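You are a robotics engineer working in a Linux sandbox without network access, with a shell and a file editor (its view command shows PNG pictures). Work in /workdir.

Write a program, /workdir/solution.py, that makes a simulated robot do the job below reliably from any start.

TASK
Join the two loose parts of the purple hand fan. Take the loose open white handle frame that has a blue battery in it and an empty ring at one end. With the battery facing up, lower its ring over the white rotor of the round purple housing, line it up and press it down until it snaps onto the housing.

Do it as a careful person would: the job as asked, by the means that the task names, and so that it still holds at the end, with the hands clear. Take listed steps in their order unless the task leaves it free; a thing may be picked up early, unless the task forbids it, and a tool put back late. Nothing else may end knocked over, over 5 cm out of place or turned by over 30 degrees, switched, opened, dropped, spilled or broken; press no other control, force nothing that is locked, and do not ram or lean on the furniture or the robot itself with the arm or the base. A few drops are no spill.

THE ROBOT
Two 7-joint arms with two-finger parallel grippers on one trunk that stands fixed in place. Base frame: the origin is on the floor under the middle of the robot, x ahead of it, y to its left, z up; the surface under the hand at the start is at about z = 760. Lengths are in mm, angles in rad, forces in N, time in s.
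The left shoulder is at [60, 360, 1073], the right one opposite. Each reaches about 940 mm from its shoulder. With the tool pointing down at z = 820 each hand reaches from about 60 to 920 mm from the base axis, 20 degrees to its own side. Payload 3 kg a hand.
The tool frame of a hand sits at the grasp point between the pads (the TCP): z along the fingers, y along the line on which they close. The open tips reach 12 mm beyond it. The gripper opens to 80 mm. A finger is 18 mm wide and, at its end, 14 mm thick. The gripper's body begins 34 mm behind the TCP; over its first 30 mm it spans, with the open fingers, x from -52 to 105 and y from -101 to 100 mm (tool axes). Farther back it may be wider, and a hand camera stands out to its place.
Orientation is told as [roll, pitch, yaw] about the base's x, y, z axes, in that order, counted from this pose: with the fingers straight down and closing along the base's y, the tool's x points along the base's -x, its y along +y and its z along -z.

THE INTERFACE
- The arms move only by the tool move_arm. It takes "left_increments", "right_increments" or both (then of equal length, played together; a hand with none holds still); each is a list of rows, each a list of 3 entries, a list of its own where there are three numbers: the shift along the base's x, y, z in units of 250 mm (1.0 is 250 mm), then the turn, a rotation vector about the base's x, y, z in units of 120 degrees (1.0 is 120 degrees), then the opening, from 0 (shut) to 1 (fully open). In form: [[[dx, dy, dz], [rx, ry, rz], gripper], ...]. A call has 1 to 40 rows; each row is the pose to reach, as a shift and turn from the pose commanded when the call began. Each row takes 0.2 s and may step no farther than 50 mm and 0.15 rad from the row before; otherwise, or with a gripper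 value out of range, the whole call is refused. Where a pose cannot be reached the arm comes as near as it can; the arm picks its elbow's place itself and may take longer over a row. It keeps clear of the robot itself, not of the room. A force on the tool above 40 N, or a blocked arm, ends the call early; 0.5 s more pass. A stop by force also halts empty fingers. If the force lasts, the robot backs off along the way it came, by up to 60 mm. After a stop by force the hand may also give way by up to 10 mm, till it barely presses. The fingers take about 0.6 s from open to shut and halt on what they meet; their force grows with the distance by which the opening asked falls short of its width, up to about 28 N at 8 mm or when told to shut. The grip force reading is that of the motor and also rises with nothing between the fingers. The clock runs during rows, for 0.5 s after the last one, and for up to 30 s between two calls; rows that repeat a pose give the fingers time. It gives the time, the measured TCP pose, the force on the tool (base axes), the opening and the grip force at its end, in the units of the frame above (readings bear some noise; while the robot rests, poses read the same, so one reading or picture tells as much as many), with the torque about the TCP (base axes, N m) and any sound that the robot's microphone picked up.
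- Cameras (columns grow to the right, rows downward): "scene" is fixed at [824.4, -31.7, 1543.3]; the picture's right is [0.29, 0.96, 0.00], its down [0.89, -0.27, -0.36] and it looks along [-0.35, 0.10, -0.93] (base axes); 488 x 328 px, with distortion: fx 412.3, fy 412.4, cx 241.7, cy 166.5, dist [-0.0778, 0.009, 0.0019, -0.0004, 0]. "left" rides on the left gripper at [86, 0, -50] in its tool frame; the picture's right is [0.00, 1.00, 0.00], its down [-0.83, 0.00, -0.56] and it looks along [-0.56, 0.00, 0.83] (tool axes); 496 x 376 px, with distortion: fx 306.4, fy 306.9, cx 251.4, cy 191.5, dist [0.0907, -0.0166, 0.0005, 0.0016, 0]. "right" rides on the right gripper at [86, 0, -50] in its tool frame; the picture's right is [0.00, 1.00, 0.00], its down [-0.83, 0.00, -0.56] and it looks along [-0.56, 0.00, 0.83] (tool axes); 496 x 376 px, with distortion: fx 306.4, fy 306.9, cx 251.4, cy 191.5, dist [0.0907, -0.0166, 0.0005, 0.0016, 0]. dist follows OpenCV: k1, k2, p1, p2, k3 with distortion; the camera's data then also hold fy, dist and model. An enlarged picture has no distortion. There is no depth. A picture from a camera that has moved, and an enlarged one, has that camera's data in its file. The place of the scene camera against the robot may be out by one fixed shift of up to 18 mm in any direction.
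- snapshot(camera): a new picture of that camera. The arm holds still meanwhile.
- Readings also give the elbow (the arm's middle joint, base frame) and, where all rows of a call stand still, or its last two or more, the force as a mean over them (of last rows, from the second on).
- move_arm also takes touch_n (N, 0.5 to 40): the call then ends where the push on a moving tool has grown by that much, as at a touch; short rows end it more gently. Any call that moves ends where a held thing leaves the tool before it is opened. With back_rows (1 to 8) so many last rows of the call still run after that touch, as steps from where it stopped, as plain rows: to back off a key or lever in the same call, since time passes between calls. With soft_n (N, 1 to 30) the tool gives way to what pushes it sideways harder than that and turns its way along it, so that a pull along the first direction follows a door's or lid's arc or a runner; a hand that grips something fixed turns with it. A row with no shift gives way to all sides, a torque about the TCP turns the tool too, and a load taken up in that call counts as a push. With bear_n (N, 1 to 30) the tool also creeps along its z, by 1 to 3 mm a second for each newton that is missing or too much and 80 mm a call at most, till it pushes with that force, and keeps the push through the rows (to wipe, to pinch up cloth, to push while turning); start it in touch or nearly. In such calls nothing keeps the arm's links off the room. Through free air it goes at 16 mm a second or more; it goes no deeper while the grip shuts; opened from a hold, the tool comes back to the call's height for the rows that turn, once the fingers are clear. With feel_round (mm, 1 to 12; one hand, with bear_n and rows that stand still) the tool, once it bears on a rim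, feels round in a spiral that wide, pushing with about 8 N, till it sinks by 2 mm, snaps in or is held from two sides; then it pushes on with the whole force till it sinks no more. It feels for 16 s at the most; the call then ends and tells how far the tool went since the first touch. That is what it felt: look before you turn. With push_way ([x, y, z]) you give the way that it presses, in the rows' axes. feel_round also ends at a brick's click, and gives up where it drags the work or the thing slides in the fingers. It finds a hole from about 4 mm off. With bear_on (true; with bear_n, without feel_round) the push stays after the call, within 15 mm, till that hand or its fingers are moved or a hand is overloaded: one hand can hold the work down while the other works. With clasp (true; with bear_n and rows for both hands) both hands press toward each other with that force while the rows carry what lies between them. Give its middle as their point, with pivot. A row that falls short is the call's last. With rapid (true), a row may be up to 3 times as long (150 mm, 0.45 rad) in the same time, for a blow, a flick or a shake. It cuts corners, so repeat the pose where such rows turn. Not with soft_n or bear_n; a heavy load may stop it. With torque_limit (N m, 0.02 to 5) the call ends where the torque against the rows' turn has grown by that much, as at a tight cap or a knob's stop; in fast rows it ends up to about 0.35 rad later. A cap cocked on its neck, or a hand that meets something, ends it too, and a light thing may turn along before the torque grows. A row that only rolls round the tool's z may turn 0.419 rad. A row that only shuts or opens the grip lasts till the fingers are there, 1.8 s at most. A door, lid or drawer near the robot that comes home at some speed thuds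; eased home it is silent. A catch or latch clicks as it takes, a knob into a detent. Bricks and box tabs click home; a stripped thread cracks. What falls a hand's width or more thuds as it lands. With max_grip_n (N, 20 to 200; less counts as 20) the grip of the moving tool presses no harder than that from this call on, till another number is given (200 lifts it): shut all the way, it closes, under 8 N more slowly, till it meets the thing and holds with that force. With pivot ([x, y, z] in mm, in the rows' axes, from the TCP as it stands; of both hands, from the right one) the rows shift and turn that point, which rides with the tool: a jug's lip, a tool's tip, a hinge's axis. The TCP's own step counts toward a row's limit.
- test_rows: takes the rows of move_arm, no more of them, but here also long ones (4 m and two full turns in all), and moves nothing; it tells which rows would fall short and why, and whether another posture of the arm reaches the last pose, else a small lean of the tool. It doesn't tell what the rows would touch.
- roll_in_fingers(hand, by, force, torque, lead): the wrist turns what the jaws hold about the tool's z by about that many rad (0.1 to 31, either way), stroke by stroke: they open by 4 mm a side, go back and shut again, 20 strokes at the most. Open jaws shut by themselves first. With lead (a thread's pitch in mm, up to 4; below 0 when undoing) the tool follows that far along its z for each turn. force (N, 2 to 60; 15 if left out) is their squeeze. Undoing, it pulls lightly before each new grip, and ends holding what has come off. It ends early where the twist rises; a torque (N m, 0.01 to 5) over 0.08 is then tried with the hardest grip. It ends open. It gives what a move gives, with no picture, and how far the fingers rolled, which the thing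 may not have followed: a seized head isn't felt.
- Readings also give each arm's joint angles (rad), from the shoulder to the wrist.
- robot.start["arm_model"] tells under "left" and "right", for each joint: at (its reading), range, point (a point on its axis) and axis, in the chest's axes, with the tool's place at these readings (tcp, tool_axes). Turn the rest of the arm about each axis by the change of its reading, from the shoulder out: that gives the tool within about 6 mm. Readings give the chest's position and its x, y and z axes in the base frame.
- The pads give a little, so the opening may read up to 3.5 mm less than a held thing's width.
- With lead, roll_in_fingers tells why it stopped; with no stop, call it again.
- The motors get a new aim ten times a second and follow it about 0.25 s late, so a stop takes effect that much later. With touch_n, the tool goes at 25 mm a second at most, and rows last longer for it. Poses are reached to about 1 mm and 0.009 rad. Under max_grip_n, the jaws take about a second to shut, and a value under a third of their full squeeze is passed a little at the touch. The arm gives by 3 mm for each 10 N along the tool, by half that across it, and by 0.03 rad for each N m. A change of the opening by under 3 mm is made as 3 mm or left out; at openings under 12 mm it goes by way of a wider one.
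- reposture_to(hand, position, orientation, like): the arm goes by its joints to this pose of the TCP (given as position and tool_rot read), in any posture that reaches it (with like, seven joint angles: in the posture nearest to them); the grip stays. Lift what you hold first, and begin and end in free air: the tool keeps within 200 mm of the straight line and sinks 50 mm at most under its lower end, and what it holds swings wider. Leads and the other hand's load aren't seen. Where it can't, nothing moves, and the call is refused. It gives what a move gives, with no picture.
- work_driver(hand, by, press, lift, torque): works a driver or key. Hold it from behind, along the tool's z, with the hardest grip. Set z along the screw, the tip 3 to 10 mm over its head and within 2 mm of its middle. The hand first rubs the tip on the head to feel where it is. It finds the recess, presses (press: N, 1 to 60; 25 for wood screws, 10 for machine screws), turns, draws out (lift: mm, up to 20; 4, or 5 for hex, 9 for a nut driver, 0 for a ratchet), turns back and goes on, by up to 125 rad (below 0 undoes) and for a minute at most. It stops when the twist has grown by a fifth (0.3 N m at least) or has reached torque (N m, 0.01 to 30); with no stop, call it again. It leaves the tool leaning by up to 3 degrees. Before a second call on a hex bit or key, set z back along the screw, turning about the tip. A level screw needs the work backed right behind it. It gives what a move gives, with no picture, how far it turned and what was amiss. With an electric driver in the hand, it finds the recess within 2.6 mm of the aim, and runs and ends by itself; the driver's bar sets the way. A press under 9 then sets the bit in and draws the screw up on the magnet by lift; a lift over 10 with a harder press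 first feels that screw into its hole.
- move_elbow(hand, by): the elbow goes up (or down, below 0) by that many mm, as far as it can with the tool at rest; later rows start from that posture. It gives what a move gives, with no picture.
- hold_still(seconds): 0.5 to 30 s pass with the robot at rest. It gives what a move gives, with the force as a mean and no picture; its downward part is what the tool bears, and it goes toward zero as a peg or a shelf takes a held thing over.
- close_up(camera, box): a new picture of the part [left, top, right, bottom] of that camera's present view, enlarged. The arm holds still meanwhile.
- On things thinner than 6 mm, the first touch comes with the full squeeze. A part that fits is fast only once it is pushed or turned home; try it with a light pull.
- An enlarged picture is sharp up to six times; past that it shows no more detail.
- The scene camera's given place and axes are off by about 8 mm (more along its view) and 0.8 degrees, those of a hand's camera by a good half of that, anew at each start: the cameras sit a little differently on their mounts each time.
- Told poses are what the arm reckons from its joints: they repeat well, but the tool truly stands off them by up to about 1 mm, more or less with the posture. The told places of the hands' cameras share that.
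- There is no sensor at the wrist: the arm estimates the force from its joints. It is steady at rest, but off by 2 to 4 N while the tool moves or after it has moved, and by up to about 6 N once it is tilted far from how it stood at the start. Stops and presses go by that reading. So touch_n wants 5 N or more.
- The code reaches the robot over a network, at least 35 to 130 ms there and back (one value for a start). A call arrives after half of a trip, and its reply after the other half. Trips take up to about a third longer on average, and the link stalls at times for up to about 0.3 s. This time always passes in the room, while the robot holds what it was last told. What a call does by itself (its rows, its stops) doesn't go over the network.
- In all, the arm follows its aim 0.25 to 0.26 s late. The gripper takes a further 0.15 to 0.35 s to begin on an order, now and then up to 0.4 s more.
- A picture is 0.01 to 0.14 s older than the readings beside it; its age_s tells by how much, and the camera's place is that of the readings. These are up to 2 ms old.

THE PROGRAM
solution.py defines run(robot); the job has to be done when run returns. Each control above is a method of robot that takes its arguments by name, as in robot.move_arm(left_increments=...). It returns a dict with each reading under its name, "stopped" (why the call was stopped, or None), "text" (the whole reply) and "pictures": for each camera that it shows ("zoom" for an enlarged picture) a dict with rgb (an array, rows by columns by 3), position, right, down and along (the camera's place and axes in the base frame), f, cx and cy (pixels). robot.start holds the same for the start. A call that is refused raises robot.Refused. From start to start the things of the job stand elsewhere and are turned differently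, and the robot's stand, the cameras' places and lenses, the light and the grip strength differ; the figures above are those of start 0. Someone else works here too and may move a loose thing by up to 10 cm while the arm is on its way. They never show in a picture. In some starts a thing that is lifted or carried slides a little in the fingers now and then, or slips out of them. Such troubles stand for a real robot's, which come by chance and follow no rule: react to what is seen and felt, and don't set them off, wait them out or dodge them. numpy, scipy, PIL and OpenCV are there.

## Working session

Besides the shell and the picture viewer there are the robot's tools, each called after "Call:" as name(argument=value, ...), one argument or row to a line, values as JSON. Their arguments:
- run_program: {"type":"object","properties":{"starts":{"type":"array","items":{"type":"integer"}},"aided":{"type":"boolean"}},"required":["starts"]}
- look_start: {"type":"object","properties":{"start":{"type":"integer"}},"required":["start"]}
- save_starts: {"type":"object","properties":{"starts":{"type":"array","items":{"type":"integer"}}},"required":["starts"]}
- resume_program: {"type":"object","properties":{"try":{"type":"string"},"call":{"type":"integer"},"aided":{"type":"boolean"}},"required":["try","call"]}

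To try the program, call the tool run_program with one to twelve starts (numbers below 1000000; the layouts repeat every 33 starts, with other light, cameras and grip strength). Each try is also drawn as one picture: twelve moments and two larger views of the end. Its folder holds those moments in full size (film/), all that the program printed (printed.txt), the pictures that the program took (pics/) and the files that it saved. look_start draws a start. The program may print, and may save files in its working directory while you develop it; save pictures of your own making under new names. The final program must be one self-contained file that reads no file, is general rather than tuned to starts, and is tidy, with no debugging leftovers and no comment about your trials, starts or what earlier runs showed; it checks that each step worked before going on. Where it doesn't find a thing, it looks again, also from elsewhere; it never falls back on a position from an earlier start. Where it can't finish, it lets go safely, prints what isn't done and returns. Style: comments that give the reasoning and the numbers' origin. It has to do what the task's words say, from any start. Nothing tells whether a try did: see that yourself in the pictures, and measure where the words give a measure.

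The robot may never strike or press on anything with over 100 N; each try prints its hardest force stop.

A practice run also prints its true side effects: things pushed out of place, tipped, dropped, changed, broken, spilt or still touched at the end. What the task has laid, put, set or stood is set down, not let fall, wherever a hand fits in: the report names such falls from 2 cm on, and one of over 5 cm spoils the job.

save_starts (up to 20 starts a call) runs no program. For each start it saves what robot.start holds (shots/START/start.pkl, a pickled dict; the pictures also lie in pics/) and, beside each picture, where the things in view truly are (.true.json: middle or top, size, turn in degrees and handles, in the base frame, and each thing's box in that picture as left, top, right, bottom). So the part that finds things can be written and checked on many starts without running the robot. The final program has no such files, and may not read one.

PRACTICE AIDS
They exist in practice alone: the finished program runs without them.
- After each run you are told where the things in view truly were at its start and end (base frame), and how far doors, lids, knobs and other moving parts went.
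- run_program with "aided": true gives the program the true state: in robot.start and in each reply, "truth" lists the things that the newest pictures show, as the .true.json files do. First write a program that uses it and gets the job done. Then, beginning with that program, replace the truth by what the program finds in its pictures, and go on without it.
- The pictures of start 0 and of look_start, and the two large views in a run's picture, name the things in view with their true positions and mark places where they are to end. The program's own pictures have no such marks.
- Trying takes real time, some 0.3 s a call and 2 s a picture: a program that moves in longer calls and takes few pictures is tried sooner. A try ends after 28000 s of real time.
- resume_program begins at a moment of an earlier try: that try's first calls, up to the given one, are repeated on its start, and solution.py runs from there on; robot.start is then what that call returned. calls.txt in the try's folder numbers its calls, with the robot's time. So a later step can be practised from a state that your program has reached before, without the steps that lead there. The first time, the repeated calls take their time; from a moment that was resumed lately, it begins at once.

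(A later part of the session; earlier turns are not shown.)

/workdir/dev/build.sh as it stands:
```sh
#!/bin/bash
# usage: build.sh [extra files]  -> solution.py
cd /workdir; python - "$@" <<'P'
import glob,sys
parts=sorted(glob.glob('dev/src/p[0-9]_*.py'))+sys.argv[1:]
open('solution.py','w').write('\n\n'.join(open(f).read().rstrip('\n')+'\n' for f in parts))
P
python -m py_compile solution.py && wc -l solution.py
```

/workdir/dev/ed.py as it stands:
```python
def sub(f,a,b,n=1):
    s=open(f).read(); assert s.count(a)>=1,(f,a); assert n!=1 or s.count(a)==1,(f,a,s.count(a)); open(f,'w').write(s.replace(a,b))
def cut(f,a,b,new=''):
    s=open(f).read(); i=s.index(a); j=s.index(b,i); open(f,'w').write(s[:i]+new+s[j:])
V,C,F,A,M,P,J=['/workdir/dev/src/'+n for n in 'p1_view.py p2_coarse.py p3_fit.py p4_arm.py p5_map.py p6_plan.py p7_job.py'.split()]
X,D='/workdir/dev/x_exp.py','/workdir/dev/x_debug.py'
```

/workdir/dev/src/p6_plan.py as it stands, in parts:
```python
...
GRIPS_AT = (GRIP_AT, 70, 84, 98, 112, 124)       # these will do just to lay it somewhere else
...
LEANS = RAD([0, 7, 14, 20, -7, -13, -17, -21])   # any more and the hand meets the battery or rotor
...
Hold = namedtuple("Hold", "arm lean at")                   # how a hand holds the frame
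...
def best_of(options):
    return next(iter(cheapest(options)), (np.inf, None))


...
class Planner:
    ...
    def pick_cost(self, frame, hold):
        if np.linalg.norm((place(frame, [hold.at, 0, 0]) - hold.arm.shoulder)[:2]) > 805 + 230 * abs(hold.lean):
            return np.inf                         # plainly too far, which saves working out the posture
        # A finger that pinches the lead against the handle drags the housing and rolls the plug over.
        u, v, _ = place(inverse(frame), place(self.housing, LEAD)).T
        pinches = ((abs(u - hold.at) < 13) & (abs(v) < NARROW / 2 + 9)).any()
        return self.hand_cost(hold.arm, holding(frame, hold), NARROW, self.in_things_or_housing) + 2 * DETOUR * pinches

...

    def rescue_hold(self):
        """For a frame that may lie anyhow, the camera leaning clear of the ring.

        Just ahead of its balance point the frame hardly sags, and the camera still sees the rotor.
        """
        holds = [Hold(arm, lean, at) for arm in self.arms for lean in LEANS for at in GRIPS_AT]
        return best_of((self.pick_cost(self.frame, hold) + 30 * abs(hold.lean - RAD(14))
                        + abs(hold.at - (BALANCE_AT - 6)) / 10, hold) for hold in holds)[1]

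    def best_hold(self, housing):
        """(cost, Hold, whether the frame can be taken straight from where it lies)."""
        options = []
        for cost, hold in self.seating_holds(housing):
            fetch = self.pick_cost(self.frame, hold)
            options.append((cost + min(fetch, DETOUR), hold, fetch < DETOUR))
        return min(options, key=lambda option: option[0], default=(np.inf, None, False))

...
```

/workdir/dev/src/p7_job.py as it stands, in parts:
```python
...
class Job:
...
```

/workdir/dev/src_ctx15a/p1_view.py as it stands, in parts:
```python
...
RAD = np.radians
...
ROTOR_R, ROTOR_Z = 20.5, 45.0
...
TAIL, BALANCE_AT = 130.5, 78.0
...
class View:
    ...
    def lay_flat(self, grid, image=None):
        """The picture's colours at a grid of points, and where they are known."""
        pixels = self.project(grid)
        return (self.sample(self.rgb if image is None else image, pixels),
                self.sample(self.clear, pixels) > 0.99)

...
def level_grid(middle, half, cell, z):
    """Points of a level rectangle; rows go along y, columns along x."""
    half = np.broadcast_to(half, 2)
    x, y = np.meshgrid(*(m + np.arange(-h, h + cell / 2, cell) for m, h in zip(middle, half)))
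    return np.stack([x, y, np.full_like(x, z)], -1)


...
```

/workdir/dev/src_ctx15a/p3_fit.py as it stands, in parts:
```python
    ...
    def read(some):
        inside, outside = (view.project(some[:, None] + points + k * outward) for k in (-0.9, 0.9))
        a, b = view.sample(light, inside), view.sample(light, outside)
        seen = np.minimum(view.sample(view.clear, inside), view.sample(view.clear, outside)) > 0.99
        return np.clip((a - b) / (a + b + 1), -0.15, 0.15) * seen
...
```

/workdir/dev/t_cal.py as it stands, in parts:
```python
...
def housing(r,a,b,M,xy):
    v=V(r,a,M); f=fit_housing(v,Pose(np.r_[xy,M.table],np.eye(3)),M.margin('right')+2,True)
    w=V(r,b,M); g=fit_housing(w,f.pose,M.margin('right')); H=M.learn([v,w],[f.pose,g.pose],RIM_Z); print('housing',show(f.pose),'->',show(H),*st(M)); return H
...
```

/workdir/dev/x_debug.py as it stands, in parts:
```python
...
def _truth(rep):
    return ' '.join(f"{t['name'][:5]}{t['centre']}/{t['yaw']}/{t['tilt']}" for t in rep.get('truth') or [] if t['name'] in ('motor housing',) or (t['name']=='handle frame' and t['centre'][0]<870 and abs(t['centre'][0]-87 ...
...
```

Call:
run_program(
  starts=[27,7,9,11,53],
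  aided=true,
)

```text
start 27: the program ran to its end; ended at 222 s after 117 calls; force stops 0; side effects: none; picture: runs/116_start27/film.png
truly, at the start (base frame, mm): motor housing middle [716.0, -221.0, 773.0], turned -128.0 degrees; small screw middle [550.0, -379.0, 761.0], turned 16.0 degrees; small screw middle [557.0, -402.0, 761.0], turned 36.0 degrees; small screw middle [565.0, -407.0, 761.0], turned -109.0 degrees; small screw middle [560.0, -408.0, 761.0], turned -123.0 degrees; small screw middle [566.0, -416.0, 761.0], turned 71.0 degrees; small screw middle [571.0, -416.0, 761.0], turned 28.0 degrees; small screw middle [541.0, -409.0, 761.0], turned -159.0 degrees; small screw middle [559.0, -417.0, 761.0], turned 50.0 degrees; small screw middle [553.0, -415.0, 761.0], turned -118.0 degrees; small screw middle [573.0, -423.0, 761.0], turned 142.0 degrees; small screw middle [587.0, -421.0, 761.0], turned -94.0 degrees; small screw middle [579.0, -422.0, 761.0], turned -67.0 degrees; small screw middle [562.0, -423.0, 761.0], turned -23.0 degrees; small screw middle [563.0, -427.0, 761.0], turned 150.0 degrees; small screw middle [574.0, -428.0, 761.0], turned -6.0 degrees
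truly, at the end (base frame, mm): motor housing middle [720.0, -223.0, 776.0], turned -128.0 degrees; driver bit middle [574.0, -524.0, 778.0], turned to 0.0 degrees (shut 0.0, open 360.0); driver lever middle [484.0, -479.0, 802.0], turned to -0.0 degrees (shut 0.0, open 7.0); electric screwdriver middle [475.0, -475.0, 778.0], turned -116.0 degrees; small screw middle [591.0, -453.0, 761.0], turned -149.0 degrees; small screw middle [591.0, -447.0, 761.0], turned 141.0 degrees; small screw middle [597.0, -437.0, 761.0], turned -124.0 degrees; small screw middle [567.0, -436.0, 761.0], turned -166.0 degrees; small screw middle [559.0, -437.0, 761.0], turned 126.0 degrees; small screw middle [550.0, -436.0, 761.0], turned -162.0 degrees; small screw middle [581.0, -433.0, 761.0], turned 81.0 degrees; small screw middle [590.0, -432.0, 761.0], turned 91.0 degrees; small screw middle [561.0, -430.0, 761.0], turned -26.0 degrees; small screw middle [574.0, -428.0, 761.0], turned -6.0 degrees; small screw middle [563.0, -427.0, 761.0], turned 150.0 degrees; small screw middle [553.0, -427.0, 761.0], turned 115.0 degrees
truly, parts that move: fan rotor turns from 0 (shut) to 360 (open) degrees: 0 at the start, 0 to 5.1 on the way, -0 at the end; fan rotor turns from 0 (shut) to 360 (open) degrees: 0 at the start, 0 to 0 on the way, 0 at the end; fan button slides from 0 (shut) to 1 (open) mm: -0 at the start, -0 to -0 on the way, -0 at the end; fan rotor turns from 0 (shut) to 360 (open) degrees: -0 at the start, -0 to -0 on the way, -0 at the end; driver lever turns from 0 (shut) to 7 (open) degrees: -0 at the start, -0 to -0 on the way, -0 at the end; driver bit turns from 0 (shut) to 360 (open) degrees: 0 at the start, 0 to 0 on the way, 0 at the end; long carton flap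 turns from 0 (shut) to 180 (open) degrees: 215.6 at the start, 215.6 to 215.6 on the way, 215.6 at the end
Trouble: dropped on purpose.
The frame is snapped onto the housing.

start 7: the program ran to its end; ended at 371 s after 164 calls; force stops 0; side effects: none; picture: runs/116_start7/film.png
truly, at the start (base frame, mm): motor housing middle [572.0, -194.0, 773.0], turned -41.0 degrees; fan rotor middle [572.0, -194.0, 793.0], turned to -0.0 degrees (shut 0.0, open 360.0); motor lead middle [551.0, -230.0, 775.0]; motor plug middle [554.0, -253.0, 763.0], turned -53.0 degrees; square hanging loop middle [629.0, -226.0, 761.0], turned 159.0 degrees; cooling plate lead middle [540.0, -189.0, 766.0]; screw tray middle [670.0, -408.0, 773.0], turned -129.0 degrees; small screw middle [515.0, -414.0, 761.0], turned 16.0 degrees; cooling plate middle [527.0, -186.0, 762.0], turned -107.0 degrees; small screw middle [521.0, -438.0, 761.0], turned 36.0 degrees; small screw middle [529.0, -442.0, 761.0], turned -109.0 degrees; small screw middle [525.0, -444.0, 761.0], turned -123.0 degrees; small screw middle [536.0, -452.0, 761.0], turned 28.0 degrees; small screw middle [530.0, -451.0, 761.0], turned 71.0 degrees; small screw middle [552.0, -456.0, 761.0], turned -94.0 degrees; small screw middle [544.0, -457.0, 761.0], turned -67.0 degrees
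truly, at the end (base frame, mm): motor housing middle [573.0, -197.0, 776.0], turned -40.0 degrees; driver bit middle [539.0, -559.0, 778.0], turned to 0.0 degrees (shut 0.0, open 360.0); driver lever middle [448.0, -514.0, 802.0], turned to -0.0 degrees (shut 0.0, open 7.0); small screw middle [556.0, -489.0, 761.0], turned -149.0 degrees; small screw middle [556.0, -482.0, 761.0], turned 141.0 degrees; small screw middle [562.0, -472.0, 761.0], turned -124.0 degrees; small screw middle [554.0, -468.0, 761.0], turned 91.0 degrees; small screw middle [545.0, -469.0, 761.0], turned 81.0 degrees; small screw middle [532.0, -471.0, 761.0], turned -166.0 degrees; small screw middle [538.0, -464.0, 761.0], turned -6.0 degrees; small screw middle [552.0, -456.0, 761.0], turned -94.0 degrees; small screw middle [544.0, -457.0, 761.0], turned -67.0 degrees; small screw middle [537.0, -458.0, 761.0], turned 142.0 degrees; small screw middle [536.0, -452.0, 761.0], turned 28.0 degrees; electric screwdriver middle [440.0, -510.0, 778.0], turned -116.0 degrees; screw tray middle [670.0, -408.0, 773.0], turned -129.0 degrees
truly, parts that move: fan rotor turns from 0 (shut) to 360 (open) degrees: -0 at the start, -0.6 to 7.7 on the way, 6.7 at the end; fan button slides from 0 (shut) to 1 (open) mm: -0 at the start, -0 to -0 on the way, -0 at the end; driver lever turns from 0 (shut) to 7 (open) degrees: -0 at the start, -0 to -0 on the way, -0 at the end; direction slide slides from 0 (shut) to 6 (open) mm: 0 at the start, 0 to 0 on the way, 0 at the end; long carton flap turns from 0 (shut) to 180 (open) degrees: 215.6 at the start, 215.6 to 215.6 on the way, 215.6 at the end; driver bit turns from 0 (shut) to 360 (open) degrees: 0 at the start, 0 to 0 on the way, 0 at the end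; fan rotor turns from 0 (shut) to 360 (open) degrees: -0 at the start, -0 to -0 on the way, -0 at the end; fan rotor turns from 0 (shut) to 360 (open) degrees: -0 at the start, -0 to -0 on the way, -0 at the end
No snap was heard at this press.
No snap was heard at this press.
No snap was heard at this press.
Trouble: the ring did not snap in.
The frame is snapped onto the housing.

start 9: the program ran to its end; ended at 260 s after 161 calls; force stops 0; side effects: none; picture: runs/116_start9/film.png
truly, at the start (base frame, mm): motor housing middle [752.0, -226.0, 773.0], turned -175.0 degrees; small screw middle [479.0, -450.0, 761.0], turned 16.0 degrees; screw tray middle [634.0, -443.0, 773.0], turned -129.0 degrees; battery cell middle [733.0, 3.0, 772.0], turned -135.0 degrees; small screw middle [486.0, -473.0, 761.0], turned 36.0 degrees; small screw middle [494.0, -477.0, 761.0], turned -109.0 degrees; small screw middle [490.0, -479.0, 761.0], turned -123.0 degrees; small screw middle [495.0, -487.0, 761.0], turned 71.0 degrees; small screw middle [517.0, -492.0, 761.0], turned -94.0 degrees; small screw middle [509.0, -493.0, 761.0], turned -67.0 degrees; small screw middle [488.0, -488.0, 761.0], turned 50.0 degrees; small screw middle [502.0, -494.0, 761.0], turned 142.0 degrees; small screw middle [482.0, -486.0, 761.0], turned -118.0 degrees; small screw middle [470.0, -480.0, 761.0], turned -159.0 degrees; small screw middle [491.0, -494.0, 761.0], turned -23.0 degrees; small screw middle [503.0, -499.0, 761.0], turned -6.0 degrees
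truly, at the end (base frame, mm): motor housing middle [753.0, -227.0, 776.0], turned -174.0 degrees; driver bit middle [504.0, -595.0, 778.0], turned to 0.0 degrees (shut 0.0, open 360.0); small screw middle [521.0, -524.0, 761.0], turned -149.0 degrees; small screw middle [521.0, -517.0, 761.0], turned 141.0 degrees; small screw middle [526.0, -507.0, 761.0], turned -124.0 degrees; small screw middle [519.0, -503.0, 761.0], turned 91.0 degrees; screw tray middle [634.0, -443.0, 773.0], turned -129.0 degrees; electric screwdriver middle [405.0, -546.0, 778.0], turned -116.0 degrees; screw tray middle [709.0, -396.0, 773.0], turned -131.0 degrees; air speed tester middle [457.0, -821.0, 778.0], turned -135.0 degrees; rear shell middle [698.0, 587.0, 663.0], turned 135.0 degrees; rear shell middle [676.0, 635.0, 663.0], turned -45.0 degrees; square hanging loop middle [593.0, -262.0, 761.0], turned 159.0 degrees; rear shell middle [772.0, 516.0, 663.0], turned 135.0 degrees; rear shell middle [748.0, 563.0, 663.0], turned -45.0 degrees; fan rotor middle [753.0, -225.0, 796.0], turned to -8.7 degrees (shut 0.0, open 360.0)
truly, parts that move: fan rotor turns from 0 (shut) to 360 (open) degrees: 0 at the start, -5.6 to 0 on the way, -5.6 at the end; fan rotor turns from 0 (shut) to 360 (open) degrees: -0 at the start, -0 to -0 on the way, -0 at the end; fan button slides from 0 (shut) to 1 (open) mm: -0 at the start, -0 to -0 on the way, -0 at the end; fan rotor turns from 0 (shut) to 360 (open) degrees: -0.2 at the start, -5 to -0.1 on the way, -5 at the end; fan rotor turns from 0 (shut) to 360 (open) degrees: -4.4 at the start, -4.4 to -4.4 on the way, -4.4 at the end; fan rotor turns from 0 (shut) to 360 (open) degrees: -6 at the start, -6 to -6 on the way, -6 at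 the end; fan rotor turns from 0 (shut) to 360 (open) degrees: -6.6 at the start, -7.9 to -6.6 on the way, -7.9 at the end; fan rotor turns from 0 (shut) to 360 (open) degrees: -6 at the start, -8.3 to -6 on the way, -8.3 at the end
Trouble: the right arm was stopped: stopped in row 11 (right hand): the held thing left the tool; the commanded pose is now the measured one.
No snap was heard at this press.
No snap was heard at this press.
No snap was heard at this press.
Trouble: the ring did not snap in.
The frame is snapped onto the housing.

start 11: the program ran to its end; ended at 210 s after 112 calls; force stops 0; side effects: plug was pushed out of place; picture: runs/116_start11/film.png
truly, at the start (base frame, mm): motor housing middle [646.0, -333.0, 773.0], turned 130.0 degrees; driver lever middle [484.0, -550.0, 802.0], turned to -0.0 degrees (shut 0.0, open 7.0); fan rotor middle [646.0, -333.0, 793.0], turned to 0.0 degrees (shut 0.0, open 360.0); electric screwdriver middle [475.0, -546.0, 778.0], turned -116.0 degrees; battery cell middle [803.0, 3.0, 772.0], turned -135.0 degrees; driver bit middle [574.0, -595.0, 778.0], turned to 0.0 degrees (shut 0.0, open 360.0); handle frame middle [828.0, -22.0, 771.0], turned -135.0 degrees; screw tray middle [705.0, -443.0, 773.0], turned -129.0 degrees; motor lead middle [672.0, -299.0, 778.0]; fan button middle [826.0, -44.0, 768.0], slid to -0.0 (shut 0.0, open 1.0); cooling plate middle [689.0, -348.0, 762.0], turned 64.0 degrees; motor plug middle [677.0, -284.0, 764.0], turned 102.0 degrees; square hanging loop middle [664.0, -262.0, 761.0], turned 159.0 degrees; screw tray middle [780.0, -396.0, 773.0], turned -131.0 degrees; rear shell middle [334.0, -650.0, 793.0], turned -131.0 degrees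; round hanging loop middle [871.0, -147.0, 769.0], turned -115.0 degrees
truly, at the end (base frame, mm): motor housing middle [647.0, -334.0, 776.0], turned 126.0 degrees; driver lever middle [484.0, -550.0, 802.0], turned to -0.0 degrees (shut 0.0, open 7.0); driver bit middle [574.0, -595.0, 778.0], turned to 0.0 degrees (shut 0.0, open 360.0); small screw middle [559.0, -507.0, 761.0], turned 126.0 degrees; electric screwdriver middle [475.0, -546.0, 778.0], turned -116.0 degrees; small screw middle [574.0, -499.0, 761.0], turned -6.0 degrees; small screw middle [561.0, -501.0, 761.0], turned -26.0 degrees; small screw middle [550.0, -507.0, 761.0], turned -162.0 degrees; small screw middle [563.0, -498.0, 761.0], turned 150.0 degrees; small screw middle [573.0, -494.0, 761.0], turned 142.0 degrees; small screw middle [562.0, -494.0, 761.0], turned -23.0 degrees; small screw middle [553.0, -497.0, 761.0], turned 115.0 degrees; small screw middle [559.0, -488.0, 761.0], turned 50.0 degrees; small screw middle [566.0, -487.0, 761.0], turned 71.0 degrees; small screw middle [540.0, -494.0, 761.0], turned 36.0 degrees; small screw middle [553.0, -486.0, 761.0], turned -118.0 degrees
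truly, parts that move: driver lever turns from 0 (shut) to 7 (open) degrees: -0 at the start, -0 to -0 on the way, -0 at the end; fan rotor turns from 0 (shut) to 360 (open) degrees: 0 at the start, -0.4 to 0.9 on the way, 0 at the end; driver bit turns from 0 (shut) to 360 (open) degrees: 0 at the start, 0 to 0 on the way, 0 at the end; fan button slides from 0 (shut) to 1 (open) mm: -0 at the start, -0 to -0 on the way, -0 at the end; fan rotor turns from 0 (shut) to 360 (open) degrees: 0 at the start, 0 to 0 on the way, 0 at the end; fan rotor turns from 0 (shut) to 360 (open) degrees: -0 at the start, -0 to -0 on the way, -0 at the end; direction slide slides from 0 (shut) to 6 (open) mm: 0 at the start, 0 to 0 on the way, 0 at the end
Trouble: the left arm was stopped: stopped in row 7 (left hand): the held thing left the tool; the commanded pose is now the measured one.
Trouble: no press on purpose.
The frame is snapped onto the housing.

start 53: the program ran to its end; ended at 188 s after 98 calls; force stops 0; side effects: none; picture: runs/116_start53/film.png
truly, at the start (base frame, mm): motor housing middle [586.0, 186.0, 773.0], turned -95.0 degrees; direction slide middle [572.0, -67.0, 799.0], slid to 0.0 (shut 0.0, open 6.0); battery cell middle [466.0, 570.0, 772.0], turned -90.0 degrees; fan button middle [515.0, 553.0, 768.0], slid to -0.0 (shut 0.0, open 1.0); handle frame middle [501.0, 570.0, 771.0], turned -90.0 degrees; driver lever middle [631.0, -47.0, 802.0], turned to -0.0 degrees (shut 0.0, open 7.0); motor plug middle [528.0, 167.0, 763.0], turned -107.0 degrees; fan rotor middle [586.0, 186.0, 793.0], turned to 0.0 degrees (shut 0.0, open 360.0); motor lead middle [545.0, 182.0, 775.0]; electric screwdriver middle [622.0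, -50.0, 778.0], turned -71.0 degrees; round hanging loop middle [620.0, 511.0, 769.0], turned -70.0 degrees; cooling plate middle [566.0, 227.0, 762.0], turned -161.0 degrees; handle frame middle [702.0, 541.0, 781.0], turned -70.0 degrees; rear shell middle [702.0, 541.0, 793.0], turned -70.0 degrees; square hanging loop middle [555.0, 284.0, 761.0], turned -156.0 degrees; driver bit middle [727.0, -15.0, 778.0], turned to 0.0 degrees (shut 0.0, open 360.0)
truly, at the end (base frame, mm): motor housing middle [586.0, 186.0, 776.0], turned -95.0 degrees; packed fan box middle [575.0, -605.0, 799.0], turned -90.0 degrees; rear shell middle [599.0, -498.0, 779.0], turned -92.0 degrees; box lid middle [575.0, -761.0, 881.0], turned to 100.0 degrees (shut 0.0, open 170.0); rear shell middle [702.0, 541.0, 793.0], turned -70.0 degrees; fan rotor middle [636.0, -420.0, 796.0], turned to 0.0 degrees (shut 0.0, open 360.0); fan button middle [601.0, -439.0, 780.0], slid to -0.0 (shut 0.0, open 1.0); motor lead middle [602.0, -423.0, 787.0]; handle frame middle [702.0, 541.0, 781.0], turned -70.0 degrees; motor plug middle [593.0, -415.0, 784.0], turned -88.0 degrees; battery cell middle [551.0, -423.0, 777.0], turned -88.0 degrees; handle frame middle [586.0, -422.0, 781.0], turned -88.0 degrees; fan rotor middle [749.0, 558.0, 796.0], turned to -0.0 degrees (shut 0.0, open 360.0); rubber stamp middle [735.0, -585.0, 798.0], turned -90.0 degrees; empty fan box middle [575.0, -715.0, 799.0], turned -90.0 degrees; open hand fan middle [638.0, -420.0, 776.0], turned -88.0 degrees
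truly, parts that move: direction slide slides from 0 (shut) to 6 (open) mm: 0 at the start, 0 to 0 on the way, 0 at the end; fan button slides from 0 (shut) to 1 (open) mm: -0 at the start, -0 to -0 on the way, -0 at the end; driver lever turns from 0 (shut) to 7 (open) degrees: -0 at the start, -0 to -0 on the way, -0 at the end; fan rotor turns from 0 (shut) to 360 (open) degrees: 0 at the start, 0 to 0.1 on the way, 0.1 at the end; driver bit turns from 0 (shut) to 360 (open) degrees: 0 at the start, 0 to 0 on the way, 0 at the end; charger switch turns from 0 (shut) to 20 (open) degrees: -0 at the start, -0 to -0 on the way, -0 at the end; fan rotor turns from 0 (shut) to 360 (open) degrees: 0 at the start, 0 to 0 on the way, 0 at the end; fan rotor turns from 0 (shut) to 360 (open) degrees: 0 at the start, 0 to 0 on the way, 0 at the end
Trouble: dropped on purpose.
The frame is snapped onto the housing.
```

```bash
cd /workdir && grep -v "     move\|fit_\|learn\|cooling plate" runs/116_start11/log.txt | cut -c1-150; echo; grep -v "     move\|fit_\|learn\|cooling plate" runs/098_start11/log.txt | cut -c1-150 | grep "plug\|lay_\|recover\|seat\|press"
```

```text
look_round t None cpu 0
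survey t None cpu 1
inspect_housing t 9.5 cpu 1
survey t 18.2 cpu 4
   COOLER ('motor plug', (677.0, -284.0, 764.0), 102.0, 49)
survey t 27.6 cpu 4
survey t 27.6 cpu 4
  PLAN (12.0, 'right', 0, False, None) room 0
pass_frame_on t 27.6 cpu 9
  REST (array([ 810.27, -188.03,  759.91,    0.  ,    0.  ,  136.  ]), 'left', 14, 112)
pick_frame t 27.6 cpu 12
put_frame_down t 66.6 cpu 19
carry t 66.6 cpu 19
clear_hands t 68.9 cpu 19
recover_frame t 72.8 cpu 20
survey t 72.8 cpu 20
   battery (array([ 846.71, -108.72,  759.88,    0.  ,    0.  ,  154.18]), -1)
   battery (array([ 847.07, -107.78,  759.88,    0.  ,    0.  ,  154.54]), -1)
look_round t 90.3 cpu 23
survey t 90.3 cpu 23
inspect_housing t 99.3 cpu 23
survey t 106.5 cpu 24
survey t 113.9 cpu 24
survey t 113.9 cpu 24
survey t 113.9 cpu 31
  PLAN (1.1, 'right', 7, np.True_, None) room 0
pick_frame t 125.3 cpu 37
carry t 148.0 cpu 38
lower_ring t 153.8 cpu 38
line_up t 153.8 cpu 38
   COOLER ('motor plug', (677.0, -284.0, 764.0), 102.0, 50)
   COOLER ('motor plug', (677.0, -283.0, 764.0), 102.0, 52)
   COOLER ('motor plug', (679.0, -282.0, 765.0), 105.0, 44)
seat_ring t 160.6 cpu 39
   COOLER ('motor plug', (678.0, -282.0, 765.0), 94.0, 36)
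let_go t 162.4 cpu 39
   COOLER ('motor plug', (678.0, -282.0, 765.0), 93.0, 36)
EXPERIMENT nopress []
see_frame_on_housing t 166.4 cpu 39
   battery (array([ 646.26, -331.78,  759.91,    0.  ,    0.  ,   40.31]), -1)
clear_hands t 168.0 cpu 39
recover_frame t 168.0 cpu 39
survey t 168.0 cpu 39
   battery (array([ 647.64, -334.59,  759.91,    0.  ,    0.  ,   41.05]), -1)
   battery (array([ 647.09, -333.13,  759.91,    0.  ,    0.  ,   40.73]), 1)
lay_frame_flat t 175.8 cpu 43
   COOLER ('motor plug', (682.0, -284.0, 765.0), 79.0, 62)
   COOLER ('motor plug', (680.0, -287.0, 765.0), 87.0, 54)
  ALONG True
   COOLER ('motor plug', (680.0, -286.0, 765.0), 90.0, 57)
let_go t 190.3 cpu 43
   COOLER ('motor plug', (680.0, -285.0, 764.0), 92.0, 48)
press_ring t 194.1 cpu 43
see_frame_on_housing t 194.1 cpu 43
   battery (array([ 647.36, -334.08,  759.91,    0.  ,    0.  ,   41.19]), -1)
   COOLER ('motor plug', (679.0, -287.0, 764.0), 91.0, 49)
   COOLER ('motor plug', (680.0, -286.0, 764.0), 92.0, 56)
see_frame_on_housing t 204.6 cpu 44
   battery (array([ 648.66, -333.42,  759.91,    0.  ,    0.  ,   38.85]), 1)
clear_hands t 206.2 cpu 44
end t 210.3 cpu 44

   COOLER ('motor plug', (677.0, -284.0, 764.0), 102.0, 49)
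   COOLER ('motor plug', (677.0, -283.0, 764.0), 104.0, 53)
   COOLER ('motor plug', (678.0, -283.0, 764.0), 106.0, 51)
seat_ring t 112.2 cpu 22
   COOLER ('motor plug', (678.0, -283.0, 764.0), 94.0, 28)
   COOLER ('motor plug', (678.0, -283.0, 764.0), 92.0, 26)
EXPERIMENT nopress []
recover_frame t 120.3 cpu 23
lay_frame_flat t 128.2 cpu 27
   COOLER ('motor plug', (678.0, -283.0, 764.0), 91.0, 26)
   COOLER ('motor plug', (677.0, -285.0, 765.0), 91.0, 40)
   COOLER ('motor plug', (677.0, -284.0, 764.0), 93.0, 39)
   COOLER ('motor plug', (677.0, -284.0, 764.0), 93.0, 38)
press_ring t 146.6 cpu 27
   COOLER ('motor plug', (677.0, -283.0, 764.0), 93.0, 32)
   COOLER ('motor plug', (678.0, -283.0, 764.0), 94.0, 38)
```

```bash
cd /workdir && python - <<'P'
exec(open('dev/ed.py').read())
cut(P,"    def rescue_hold(self):","    def best_hold(self, housing):",'''    def rescue_hold(self):
        """For a frame that may lie anyhow: at its balance point, the camera leaning clear of the ring.

        On the housing, a finger any nearer to the ring would meet the plug; from farther back the
        camera sees little of the rotor.
        """
        holds = [Hold(arm, lean, at) for arm in self.arms for lean in LEANS for at in (BALANCE_AT, *GRIPS_AT)]
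        return best_of((self.pick_cost(self.frame, hold) + 30 * abs(hold.lean - RAD(14))
                        + abs(hold.at - BALANCE_AT) / 10, hold) for hold in holds)[1]

''')
P
cat > /tmp/xr.py <<'P'
_pic=Job.picture
_PICS=[]
def _pic2(job,arm):
    v=_pic(job,arm); _PICS.append(v); return v
Job.picture=_pic2
_along3=Job.housing_comes_along
def _along4(job):
    _PICS.clear(); r=_along3(job); o=[]
    rotor=level_grid(job.housing.p,14,0.5,job.table+ROTOR_Z-5)
    for before,after in zip(_PICS,_PICS[1:]):
        risen=rotor+after.camera.p-before.camera.p
        (was,stayed,rose),known=zip(before.lay_flat(rotor),after.lay_flat(rotor),after.lay_flat(risen)); known=np.all(known,0)
        o.append((round(float(np.abs(rose-was)[known].sum()/np.abs(stayed-was)[known].sum()),2),round(float(known.mean()),2)))
    print('  along',r,'at',job.hold.at,'rose/stayed',o,_truth(job.robot.snapshot(camera=job.hold.arm.side))); return r
Job.housing_comes_along=_along4
P
cp /tmp/xr.py dev/x_ratio.py; dev/build.sh dev/x_debug.py dev/x_exp.py dev/x_ratio.py
```

```text
1914 solution.py
```

Call:
run_program(
  starts=[11,7,9,56],
  aided=true,
)

```text
start 11: the program ran to its end; ended at 665 s after 387 calls; force stops 0; side effects: cooler was pushed out of place; loop was pushed out of place; plug was pushed out of place; cell was pushed out of place; picture: runs/117_start11/film.png
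truly, at the start (base frame, mm): motor housing middle [646.0, -333.0, 773.0], turned 130.0 degrees; driver lever middle [484.0, -550.0, 802.0], turned to -0.0 degrees (shut 0.0, open 7.0); fan rotor middle [646.0, -333.0, 793.0], turned to 0.0 degrees (shut 0.0, open 360.0); electric screwdriver middle [475.0, -546.0, 778.0], turned -116.0 degrees; battery cell middle [803.0, 3.0, 772.0], turned -135.0 degrees; driver bit middle [574.0, -595.0, 778.0], turned to 0.0 degrees (shut 0.0, open 360.0); handle frame middle [828.0, -22.0, 771.0], turned -135.0 degrees; screw tray middle [705.0, -443.0, 773.0], turned -129.0 degrees; motor lead middle [672.0, -299.0, 778.0]; fan button middle [826.0, -44.0, 768.0], slid to -0.0 (shut 0.0, open 1.0); cooling plate middle [689.0, -348.0, 762.0], turned 64.0 degrees; motor plug middle [677.0, -284.0, 764.0], turned 102.0 degrees; square hanging loop middle [664.0, -262.0, 761.0], turned 159.0 degrees; screw tray middle [780.0, -396.0, 773.0], turned -131.0 degrees; rear shell middle [334.0, -650.0, 793.0], turned -131.0 degrees; round hanging loop middle [871.0, -147.0, 769.0], turned -115.0 degrees
truly, at the end (base frame, mm): motor housing middle [631.0, -259.0, 773.0], turned 165.0 degrees; driver lever middle [484.0, -550.0, 802.0], turned to -0.0 degrees (shut 0.0, open 7.0); driver bit middle [574.0, -595.0, 778.0], turned to 0.0 degrees (shut 0.0, open 360.0); small screw middle [567.0, -507.0, 761.0], turned -166.0 degrees; electric screwdriver middle [475.0, -546.0, 778.0], turned -116.0 degrees; small screw middle [574.0, -499.0, 761.0], turned -6.0 degrees; small screw middle [561.0, -501.0, 761.0], turned -26.0 degrees; small screw middle [550.0, -507.0, 761.0], turned -162.0 degrees; small screw middle [563.0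, -498.0, 761.0], turned 150.0 degrees; small screw middle [573.0, -494.0, 761.0], turned 142.0 degrees; small screw middle [562.0, -494.0, 761.0], turned -23.0 degrees; small screw middle [553.0, -497.0, 761.0], turned 115.0 degrees; small screw middle [571.0, -487.0, 761.0], turned 28.0 degrees; small screw middle [559.0, -488.0, 761.0], turned 50.0 degrees; small screw middle [540.0, -494.0, 761.0], turned 36.0 degrees; small screw middle [553.0, -486.0, 761.0], turned -118.0 degrees
truly, parts that move: driver lever turns from 0 (shut) to 7 (open) degrees: -0 at the start, -0 to -0 on the way, -0 at the end; fan rotor turns from 0 (shut) to 360 (open) degrees: 0 at the start, -19.1 to 443.8 on the way, 443.8 at the end; driver bit turns from 0 (shut) to 360 (open) degrees: 0 at the start, 0 to 0 on the way, 0 at the end; fan button slides from 0 (shut) to 1 (open) mm: -0 at the start, -0 to -0 on the way, -0 at the end; fan rotor turns from 0 (shut) to 360 (open) degrees: 0 at the start, 0 to 0 on the way, 0 at the end; fan rotor turns from 0 (shut) to 360 (open) degrees: -0 at the start, -0 to -0 on the way, -0 at the end; direction slide slides from 0 (shut) to 6 (open) mm: 0 at the start, 0 to 0 on the way, 0 at the end
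Trouble: no press on purpose.
  along True at 78.0 rose/stayed [(0.44, 0.93)] motor[646.0, -333.0, 782.0]/129.0/4 handl[686.0, -299.0, 789.0]/130.0/7
No snap was heard at this press.
No snap was heard at this press.
No snap was heard at this press.
Trouble: the ring did not snap in.
  along False at 78.0 rose/stayed [(1.61, 0.92), (1.83, 0.94), (1.5, 0.97)] motor[643.0, -336.0, 773.0]/137.0/0 handl[685.0, -303.0, 805.0]/131.0/10
Trouble: the fingers did not close on the fallen frame.
Trouble: the fingers did not close on the fallen frame.
Trouble: the fingers did not close on the fallen frame.
Trouble: the fingers did not close on the fallen frame.
Trouble: the fingers did not close on the fallen frame.
Trouble: the fingers did not close on the fallen frame.
Trouble: the fingers did not close on the fallen frame.
Trouble: the fingers did not close on the fallen frame.
Trouble: the fingers did not close on the fallen frame.
Trouble: the fingers did not close on the fallen frame.
Trouble: the fingers did not close on the fallen frame.
Trouble: the fingers did not close on the fallen frame.
Trouble: the fingers did not close on the fallen frame.
Trouble: the fingers did not close on the fallen frame.
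Trouble: the fingers did not close on the fallen frame.
Trouble: the fingers did not close on the fallen frame.
Trouble: the fingers did not close on the fallen frame.
Trouble: the fingers did not close on the fallen frame.
Not done: the frame is not snapped onto the housing.

start 7: the program ran to its end; ended at 387 s after 166 calls; force stops 0; side effects: none; picture: runs/117_start7/film.png
truly, at the start (base frame, mm): motor housing middle [572.0, -194.0, 773.0], turned -41.0 degrees; fan rotor middle [572.0, -194.0, 793.0], turned to -0.0 degrees (shut 0.0, open 360.0); motor lead middle [551.0, -230.0, 775.0]; motor plug middle [554.0, -253.0, 763.0], turned -53.0 degrees; square hanging loop middle [629.0, -226.0, 761.0], turned 159.0 degrees; cooling plate lead middle [540.0, -189.0, 766.0]; screw tray middle [670.0, -408.0, 773.0], turned -129.0 degrees; small screw middle [515.0, -414.0, 761.0], turned 16.0 degrees; cooling plate middle [527.0, -186.0, 762.0], turned -107.0 degrees; small screw middle [521.0, -438.0, 761.0], turned 36.0 degrees; small screw middle [529.0, -442.0, 761.0], turned -109.0 degrees; small screw middle [525.0, -444.0, 761.0], turned -123.0 degrees; small screw middle [536.0, -452.0, 761.0], turned 28.0 degrees; small screw middle [530.0, -451.0, 761.0], turned 71.0 degrees; small screw middle [552.0, -456.0, 761.0], turned -94.0 degrees; small screw middle [544.0, -457.0, 761.0], turned -67.0 degrees
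truly, at the end (base frame, mm): motor housing middle [572.0, -196.0, 776.0], turned -37.0 degrees; driver bit middle [539.0, -559.0, 778.0], turned to 0.0 degrees (shut 0.0, open 360.0); driver lever middle [448.0, -514.0, 802.0], turned to -0.0 degrees (shut 0.0, open 7.0); small screw middle [556.0, -489.0, 761.0], turned -149.0 degrees; small screw middle [556.0, -482.0, 761.0], turned 141.0 degrees; small screw middle [562.0, -472.0, 761.0], turned -124.0 degrees; small screw middle [554.0, -468.0, 761.0], turned 91.0 degrees; small screw middle [545.0, -469.0, 761.0], turned 81.0 degrees; small screw middle [532.0, -471.0, 761.0], turned -166.0 degrees; small screw middle [538.0, -464.0, 761.0], turned -6.0 degrees; small screw middle [552.0, -456.0, 761.0], turned -94.0 degrees; small screw middle [544.0, -457.0, 761.0], turned -67.0 degrees; small screw middle [537.0, -458.0, 761.0], turned 142.0 degrees; electric screwdriver middle [440.0, -510.0, 778.0], turned -116.0 degrees; screw tray middle [670.0, -408.0, 773.0], turned -129.0 degrees; air speed tester middle [492.0, -786.0, 778.0], turned -135.0 degrees
truly, parts that move: fan rotor turns from 0 (shut) to 360 (open) degrees: -0 at the start, -8.4 to 1.3 on the way, -8.2 at the end; fan button slides from 0 (shut) to 1 (open) mm: -0 at the start, -0 to -0 on the way, -0 at the end; driver lever turns from 0 (shut) to 7 (open) degrees: -0 at the start, -0 to -0 on the way, -0 at the end; direction slide slides from 0 (shut) to 6 (open) mm: 0 at the start, 0 to 0 on the way, 0 at the end; long carton flap turns from 0 (shut) to 180 (open) degrees: 215.6 at the start, 215.6 to 215.6 on the way, 215.6 at the end; driver bit turns from 0 (shut) to 360 (open) degrees: 0 at the start, 0 to 0 on the way, 0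 at the end; fan rotor turns from 0 (shut) to 360 (open) degrees: -0 at the start, -0 to -0 on the way, -0 at the end; fan rotor turns from 0 (shut) to 360 (open) degrees: -0 at the start, -0 to -0 on the way, -0 at the end
No snap was heard at this press.
No snap was heard at this press.
No snap was heard at this press.
Trouble: the ring did not snap in.
  along False at 56.0 rose/stayed [(1.76, 0.69), (1.84, 0.95), (1.74, 1.0)] motor[572.0, -196.0, 773.0]/-39.0/0 handl[540.0, -239.0, 807.0]/-36.0/9
The frame is snapped onto the housing.

start 9: the program ran to its end; ended at 222 s after 130 calls; force stops 0; side effects: none; picture: runs/117_start9/film.png
truly, at the start (base frame, mm): motor housing middle [752.0, -226.0, 773.0], turned -175.0 degrees; small screw middle [479.0, -450.0, 761.0], turned 16.0 degrees; screw tray middle [634.0, -443.0, 773.0], turned -129.0 degrees; battery cell middle [733.0, 3.0, 772.0], turned -135.0 degrees; small screw middle [486.0, -473.0, 761.0], turned 36.0 degrees; small screw middle [494.0, -477.0, 761.0], turned -109.0 degrees; small screw middle [490.0, -479.0, 761.0], turned -123.0 degrees; small screw middle [495.0, -487.0, 761.0], turned 71.0 degrees; small screw middle [517.0, -492.0, 761.0], turned -94.0 degrees; small screw middle [509.0, -493.0, 761.0], turned -67.0 degrees; small screw middle [488.0, -488.0, 761.0], turned 50.0 degrees; small screw middle [502.0, -494.0, 761.0], turned 142.0 degrees; small screw middle [482.0, -486.0, 761.0], turned -118.0 degrees; small screw middle [470.0, -480.0, 761.0], turned -159.0 degrees; small screw middle [491.0, -494.0, 761.0], turned -23.0 degrees; small screw middle [503.0, -499.0, 761.0], turned -6.0 degrees
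truly, at the end (base frame, mm): motor housing middle [753.0, -224.0, 776.0], turned -172.0 degrees; driver bit middle [504.0, -595.0, 778.0], turned to 0.0 degrees (shut 0.0, open 360.0); small screw middle [521.0, -524.0, 761.0], turned -149.0 degrees; small screw middle [521.0, -517.0, 761.0], turned 141.0 degrees; small screw middle [526.0, -507.0, 761.0], turned -124.0 degrees; small screw middle [519.0, -503.0, 761.0], turned 91.0 degrees; screw tray middle [634.0, -443.0, 773.0], turned -129.0 degrees; electric screwdriver middle [405.0, -546.0, 778.0], turned -116.0 degrees; screw tray middle [709.0, -396.0, 773.0], turned -131.0 degrees; air speed tester middle [457.0, -821.0, 778.0], turned -135.0 degrees; rear shell middle [698.0, 587.0, 663.0], turned 135.0 degrees; rear shell middle [676.0, 635.0, 663.0], turned -45.0 degrees; square hanging loop middle [593.0, -262.0, 761.0], turned 159.0 degrees; rear shell middle [772.0, 516.0, 663.0], turned 135.0 degrees; rear shell middle [748.0, 563.0, 663.0], turned -45.0 degrees; fan rotor middle [753.0, -222.0, 796.0], turned to -8.6 degrees (shut 0.0, open 360.0)
truly, parts that move: fan rotor turns from 0 (shut) to 360 (open) degrees: 0 at the start, -8 to 0 on the way, -8 at the end; fan rotor turns from 0 (shut) to 360 (open) degrees: -0 at the start, -0 to -0 on the way, -0 at the end; fan button slides from 0 (shut) to 1 (open) mm: -0 at the start, -0 to -0 on the way, -0 at the end; fan rotor turns from 0 (shut) to 360 (open) degrees: -0.4 at the start, -7.4 to -0.4 on the way, -7.4 at the end; fan rotor turns from 0 (shut) to 360 (open) degrees: -0 at the start, -7.3 to -0 on the way, -7.3 at the end; fan rotor turns from 0 (shut) to 360 (open) degrees: -7.7 at the start, -9.5 to -7.7 on the way, -8.6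 at the end; fan rotor turns from 0 (shut) to 360 (open) degrees: -9.6 at the start, -9.6 to -9.6 on the way, -9.6 at the end; fan rotor turns from 0 (shut) to 360 (open) degrees: -7.8 at the start, -7.8 to -7.8 on the way, -7.8 at the end
No snap was heard at this press.
No snap was heard at this press.
No snap was heard at this press.
Trouble: the ring did not snap in.
  along False at 78.0 rose/stayed [(1.88, 0.68), (1.79, 0.72), (1.59, 0.78)] motor[753.0, -226.0, 773.0]/-172.0/0 handl[743.0, -172.0, 806.0]/-171.0/9
The frame is snapped onto the housing.

start 56: the program ran to its end; ended at 175 s after 85 calls; force stops 0; side effects: none; picture: runs/117_start56/film.png
truly, at the start (base frame, mm): motor housing middle [705.0, -83.0, 773.0], turned 151.0 degrees; square hanging loop middle [593.0, -262.0, 761.0], turned 159.0 degrees; small screw middle [600.0, -429.0, 780.0], turned -48.0 degrees; small screw middle [593.0, -430.0, 780.0], turned -53.0 degrees; small screw middle [585.0, -431.0, 780.0], turned -77.0 degrees; small screw middle [608.0, -435.0, 780.0], turned -56.0 degrees; small screw middle [600.0, -436.0, 780.0], turned -75.0 degrees; small screw middle [593.0, -437.0, 780.0], turned -103.0 degrees; small screw middle [604.0, -439.0, 780.0], turned -117.0 degrees; small screw middle [586.0, -438.0, 780.0], turned -100.0 degrees; small screw middle [597.0, -440.0, 780.0], turned -72.0 degrees; small screw middle [615.0, -442.0, 780.0], turned -71.0 degrees; small screw middle [608.0, -443.0, 780.0], turned -112.0 degrees; small screw middle [590.0, -441.0, 780.0], turned -84.0 degrees; small screw middle [601.0, -443.0, 780.0], turned -127.0 degrees; handle screw middle [579.0, -439.0, 779.0], turned -135.0 degrees
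truly, at the end (base frame, mm): motor housing middle [705.0, -84.0, 776.0], turned 150.0 degrees; driver bit middle [504.0, -595.0, 778.0], turned to 0.0 degrees (shut 0.0, open 360.0); small screw middle [521.0, -524.0, 761.0], turned -149.0 degrees; small screw middle [521.0, -517.0, 761.0], turned 141.0 degrees; small screw middle [526.0, -507.0, 761.0], turned -124.0 degrees; driver lever middle [413.0, -550.0, 802.0], turned to -0.0 degrees (shut 0.0, open 7.0); screw tray middle [634.0, -443.0, 773.0], turned -129.0 degrees; electric screwdriver middle [405.0, -546.0, 778.0], turned -116.0 degrees; screw tray middle [709.0, -396.0, 773.0], turned -131.0 degrees; air speed tester middle [457.0, -821.0, 778.0], turned -135.0 degrees; square hanging loop middle [593.0, -262.0, 761.0], turned 159.0 degrees; long carton flap middle [664.0, 336.0, 648.0], turned to 215.6 degrees (shut 0.0, open 180.0)
truly, parts that move: fan rotor turns from 0 (shut) to 360 (open) degrees: 0 at the start, 0 to 20.7 on the way, 20.7 at the end; fan button slides from 0 (shut) to 1 (open) mm: -0 at the start, -0 to 1 on the way, -0 at the end; fan rotor turns from 0 (shut) to 360 (open) degrees: -0 at the start, -0 to -0 on the way, -0 at the end; long carton flap turns from 0 (shut) to 180 (open) degrees: 215.6 at the start, 215.6 to 215.6 on the way, 215.6 at the end; fan rotor turns from 0 (shut) to 360 (open) degrees: 0 at the start, 0 to 0 on the way, 0 at the end; fan rotor turns from 0 (shut) to 360 (open) degrees: 20.7 at the start, 20.7 to 20.7 on the way, 20.7 at the end; fan rotor turns from 0 (shut) to 360 (open) degrees: 21.3 at the start, 21.3 to 21.3 on the way, 21.3 at the end; fan rotor turns from 0 (shut) to 360 (open) degrees: 21.3 at the start, 21.3 to 21.3 on the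 way, 21.3 at the end
Trouble: dropped on purpose.
The frame is snapped onto the housing.
```

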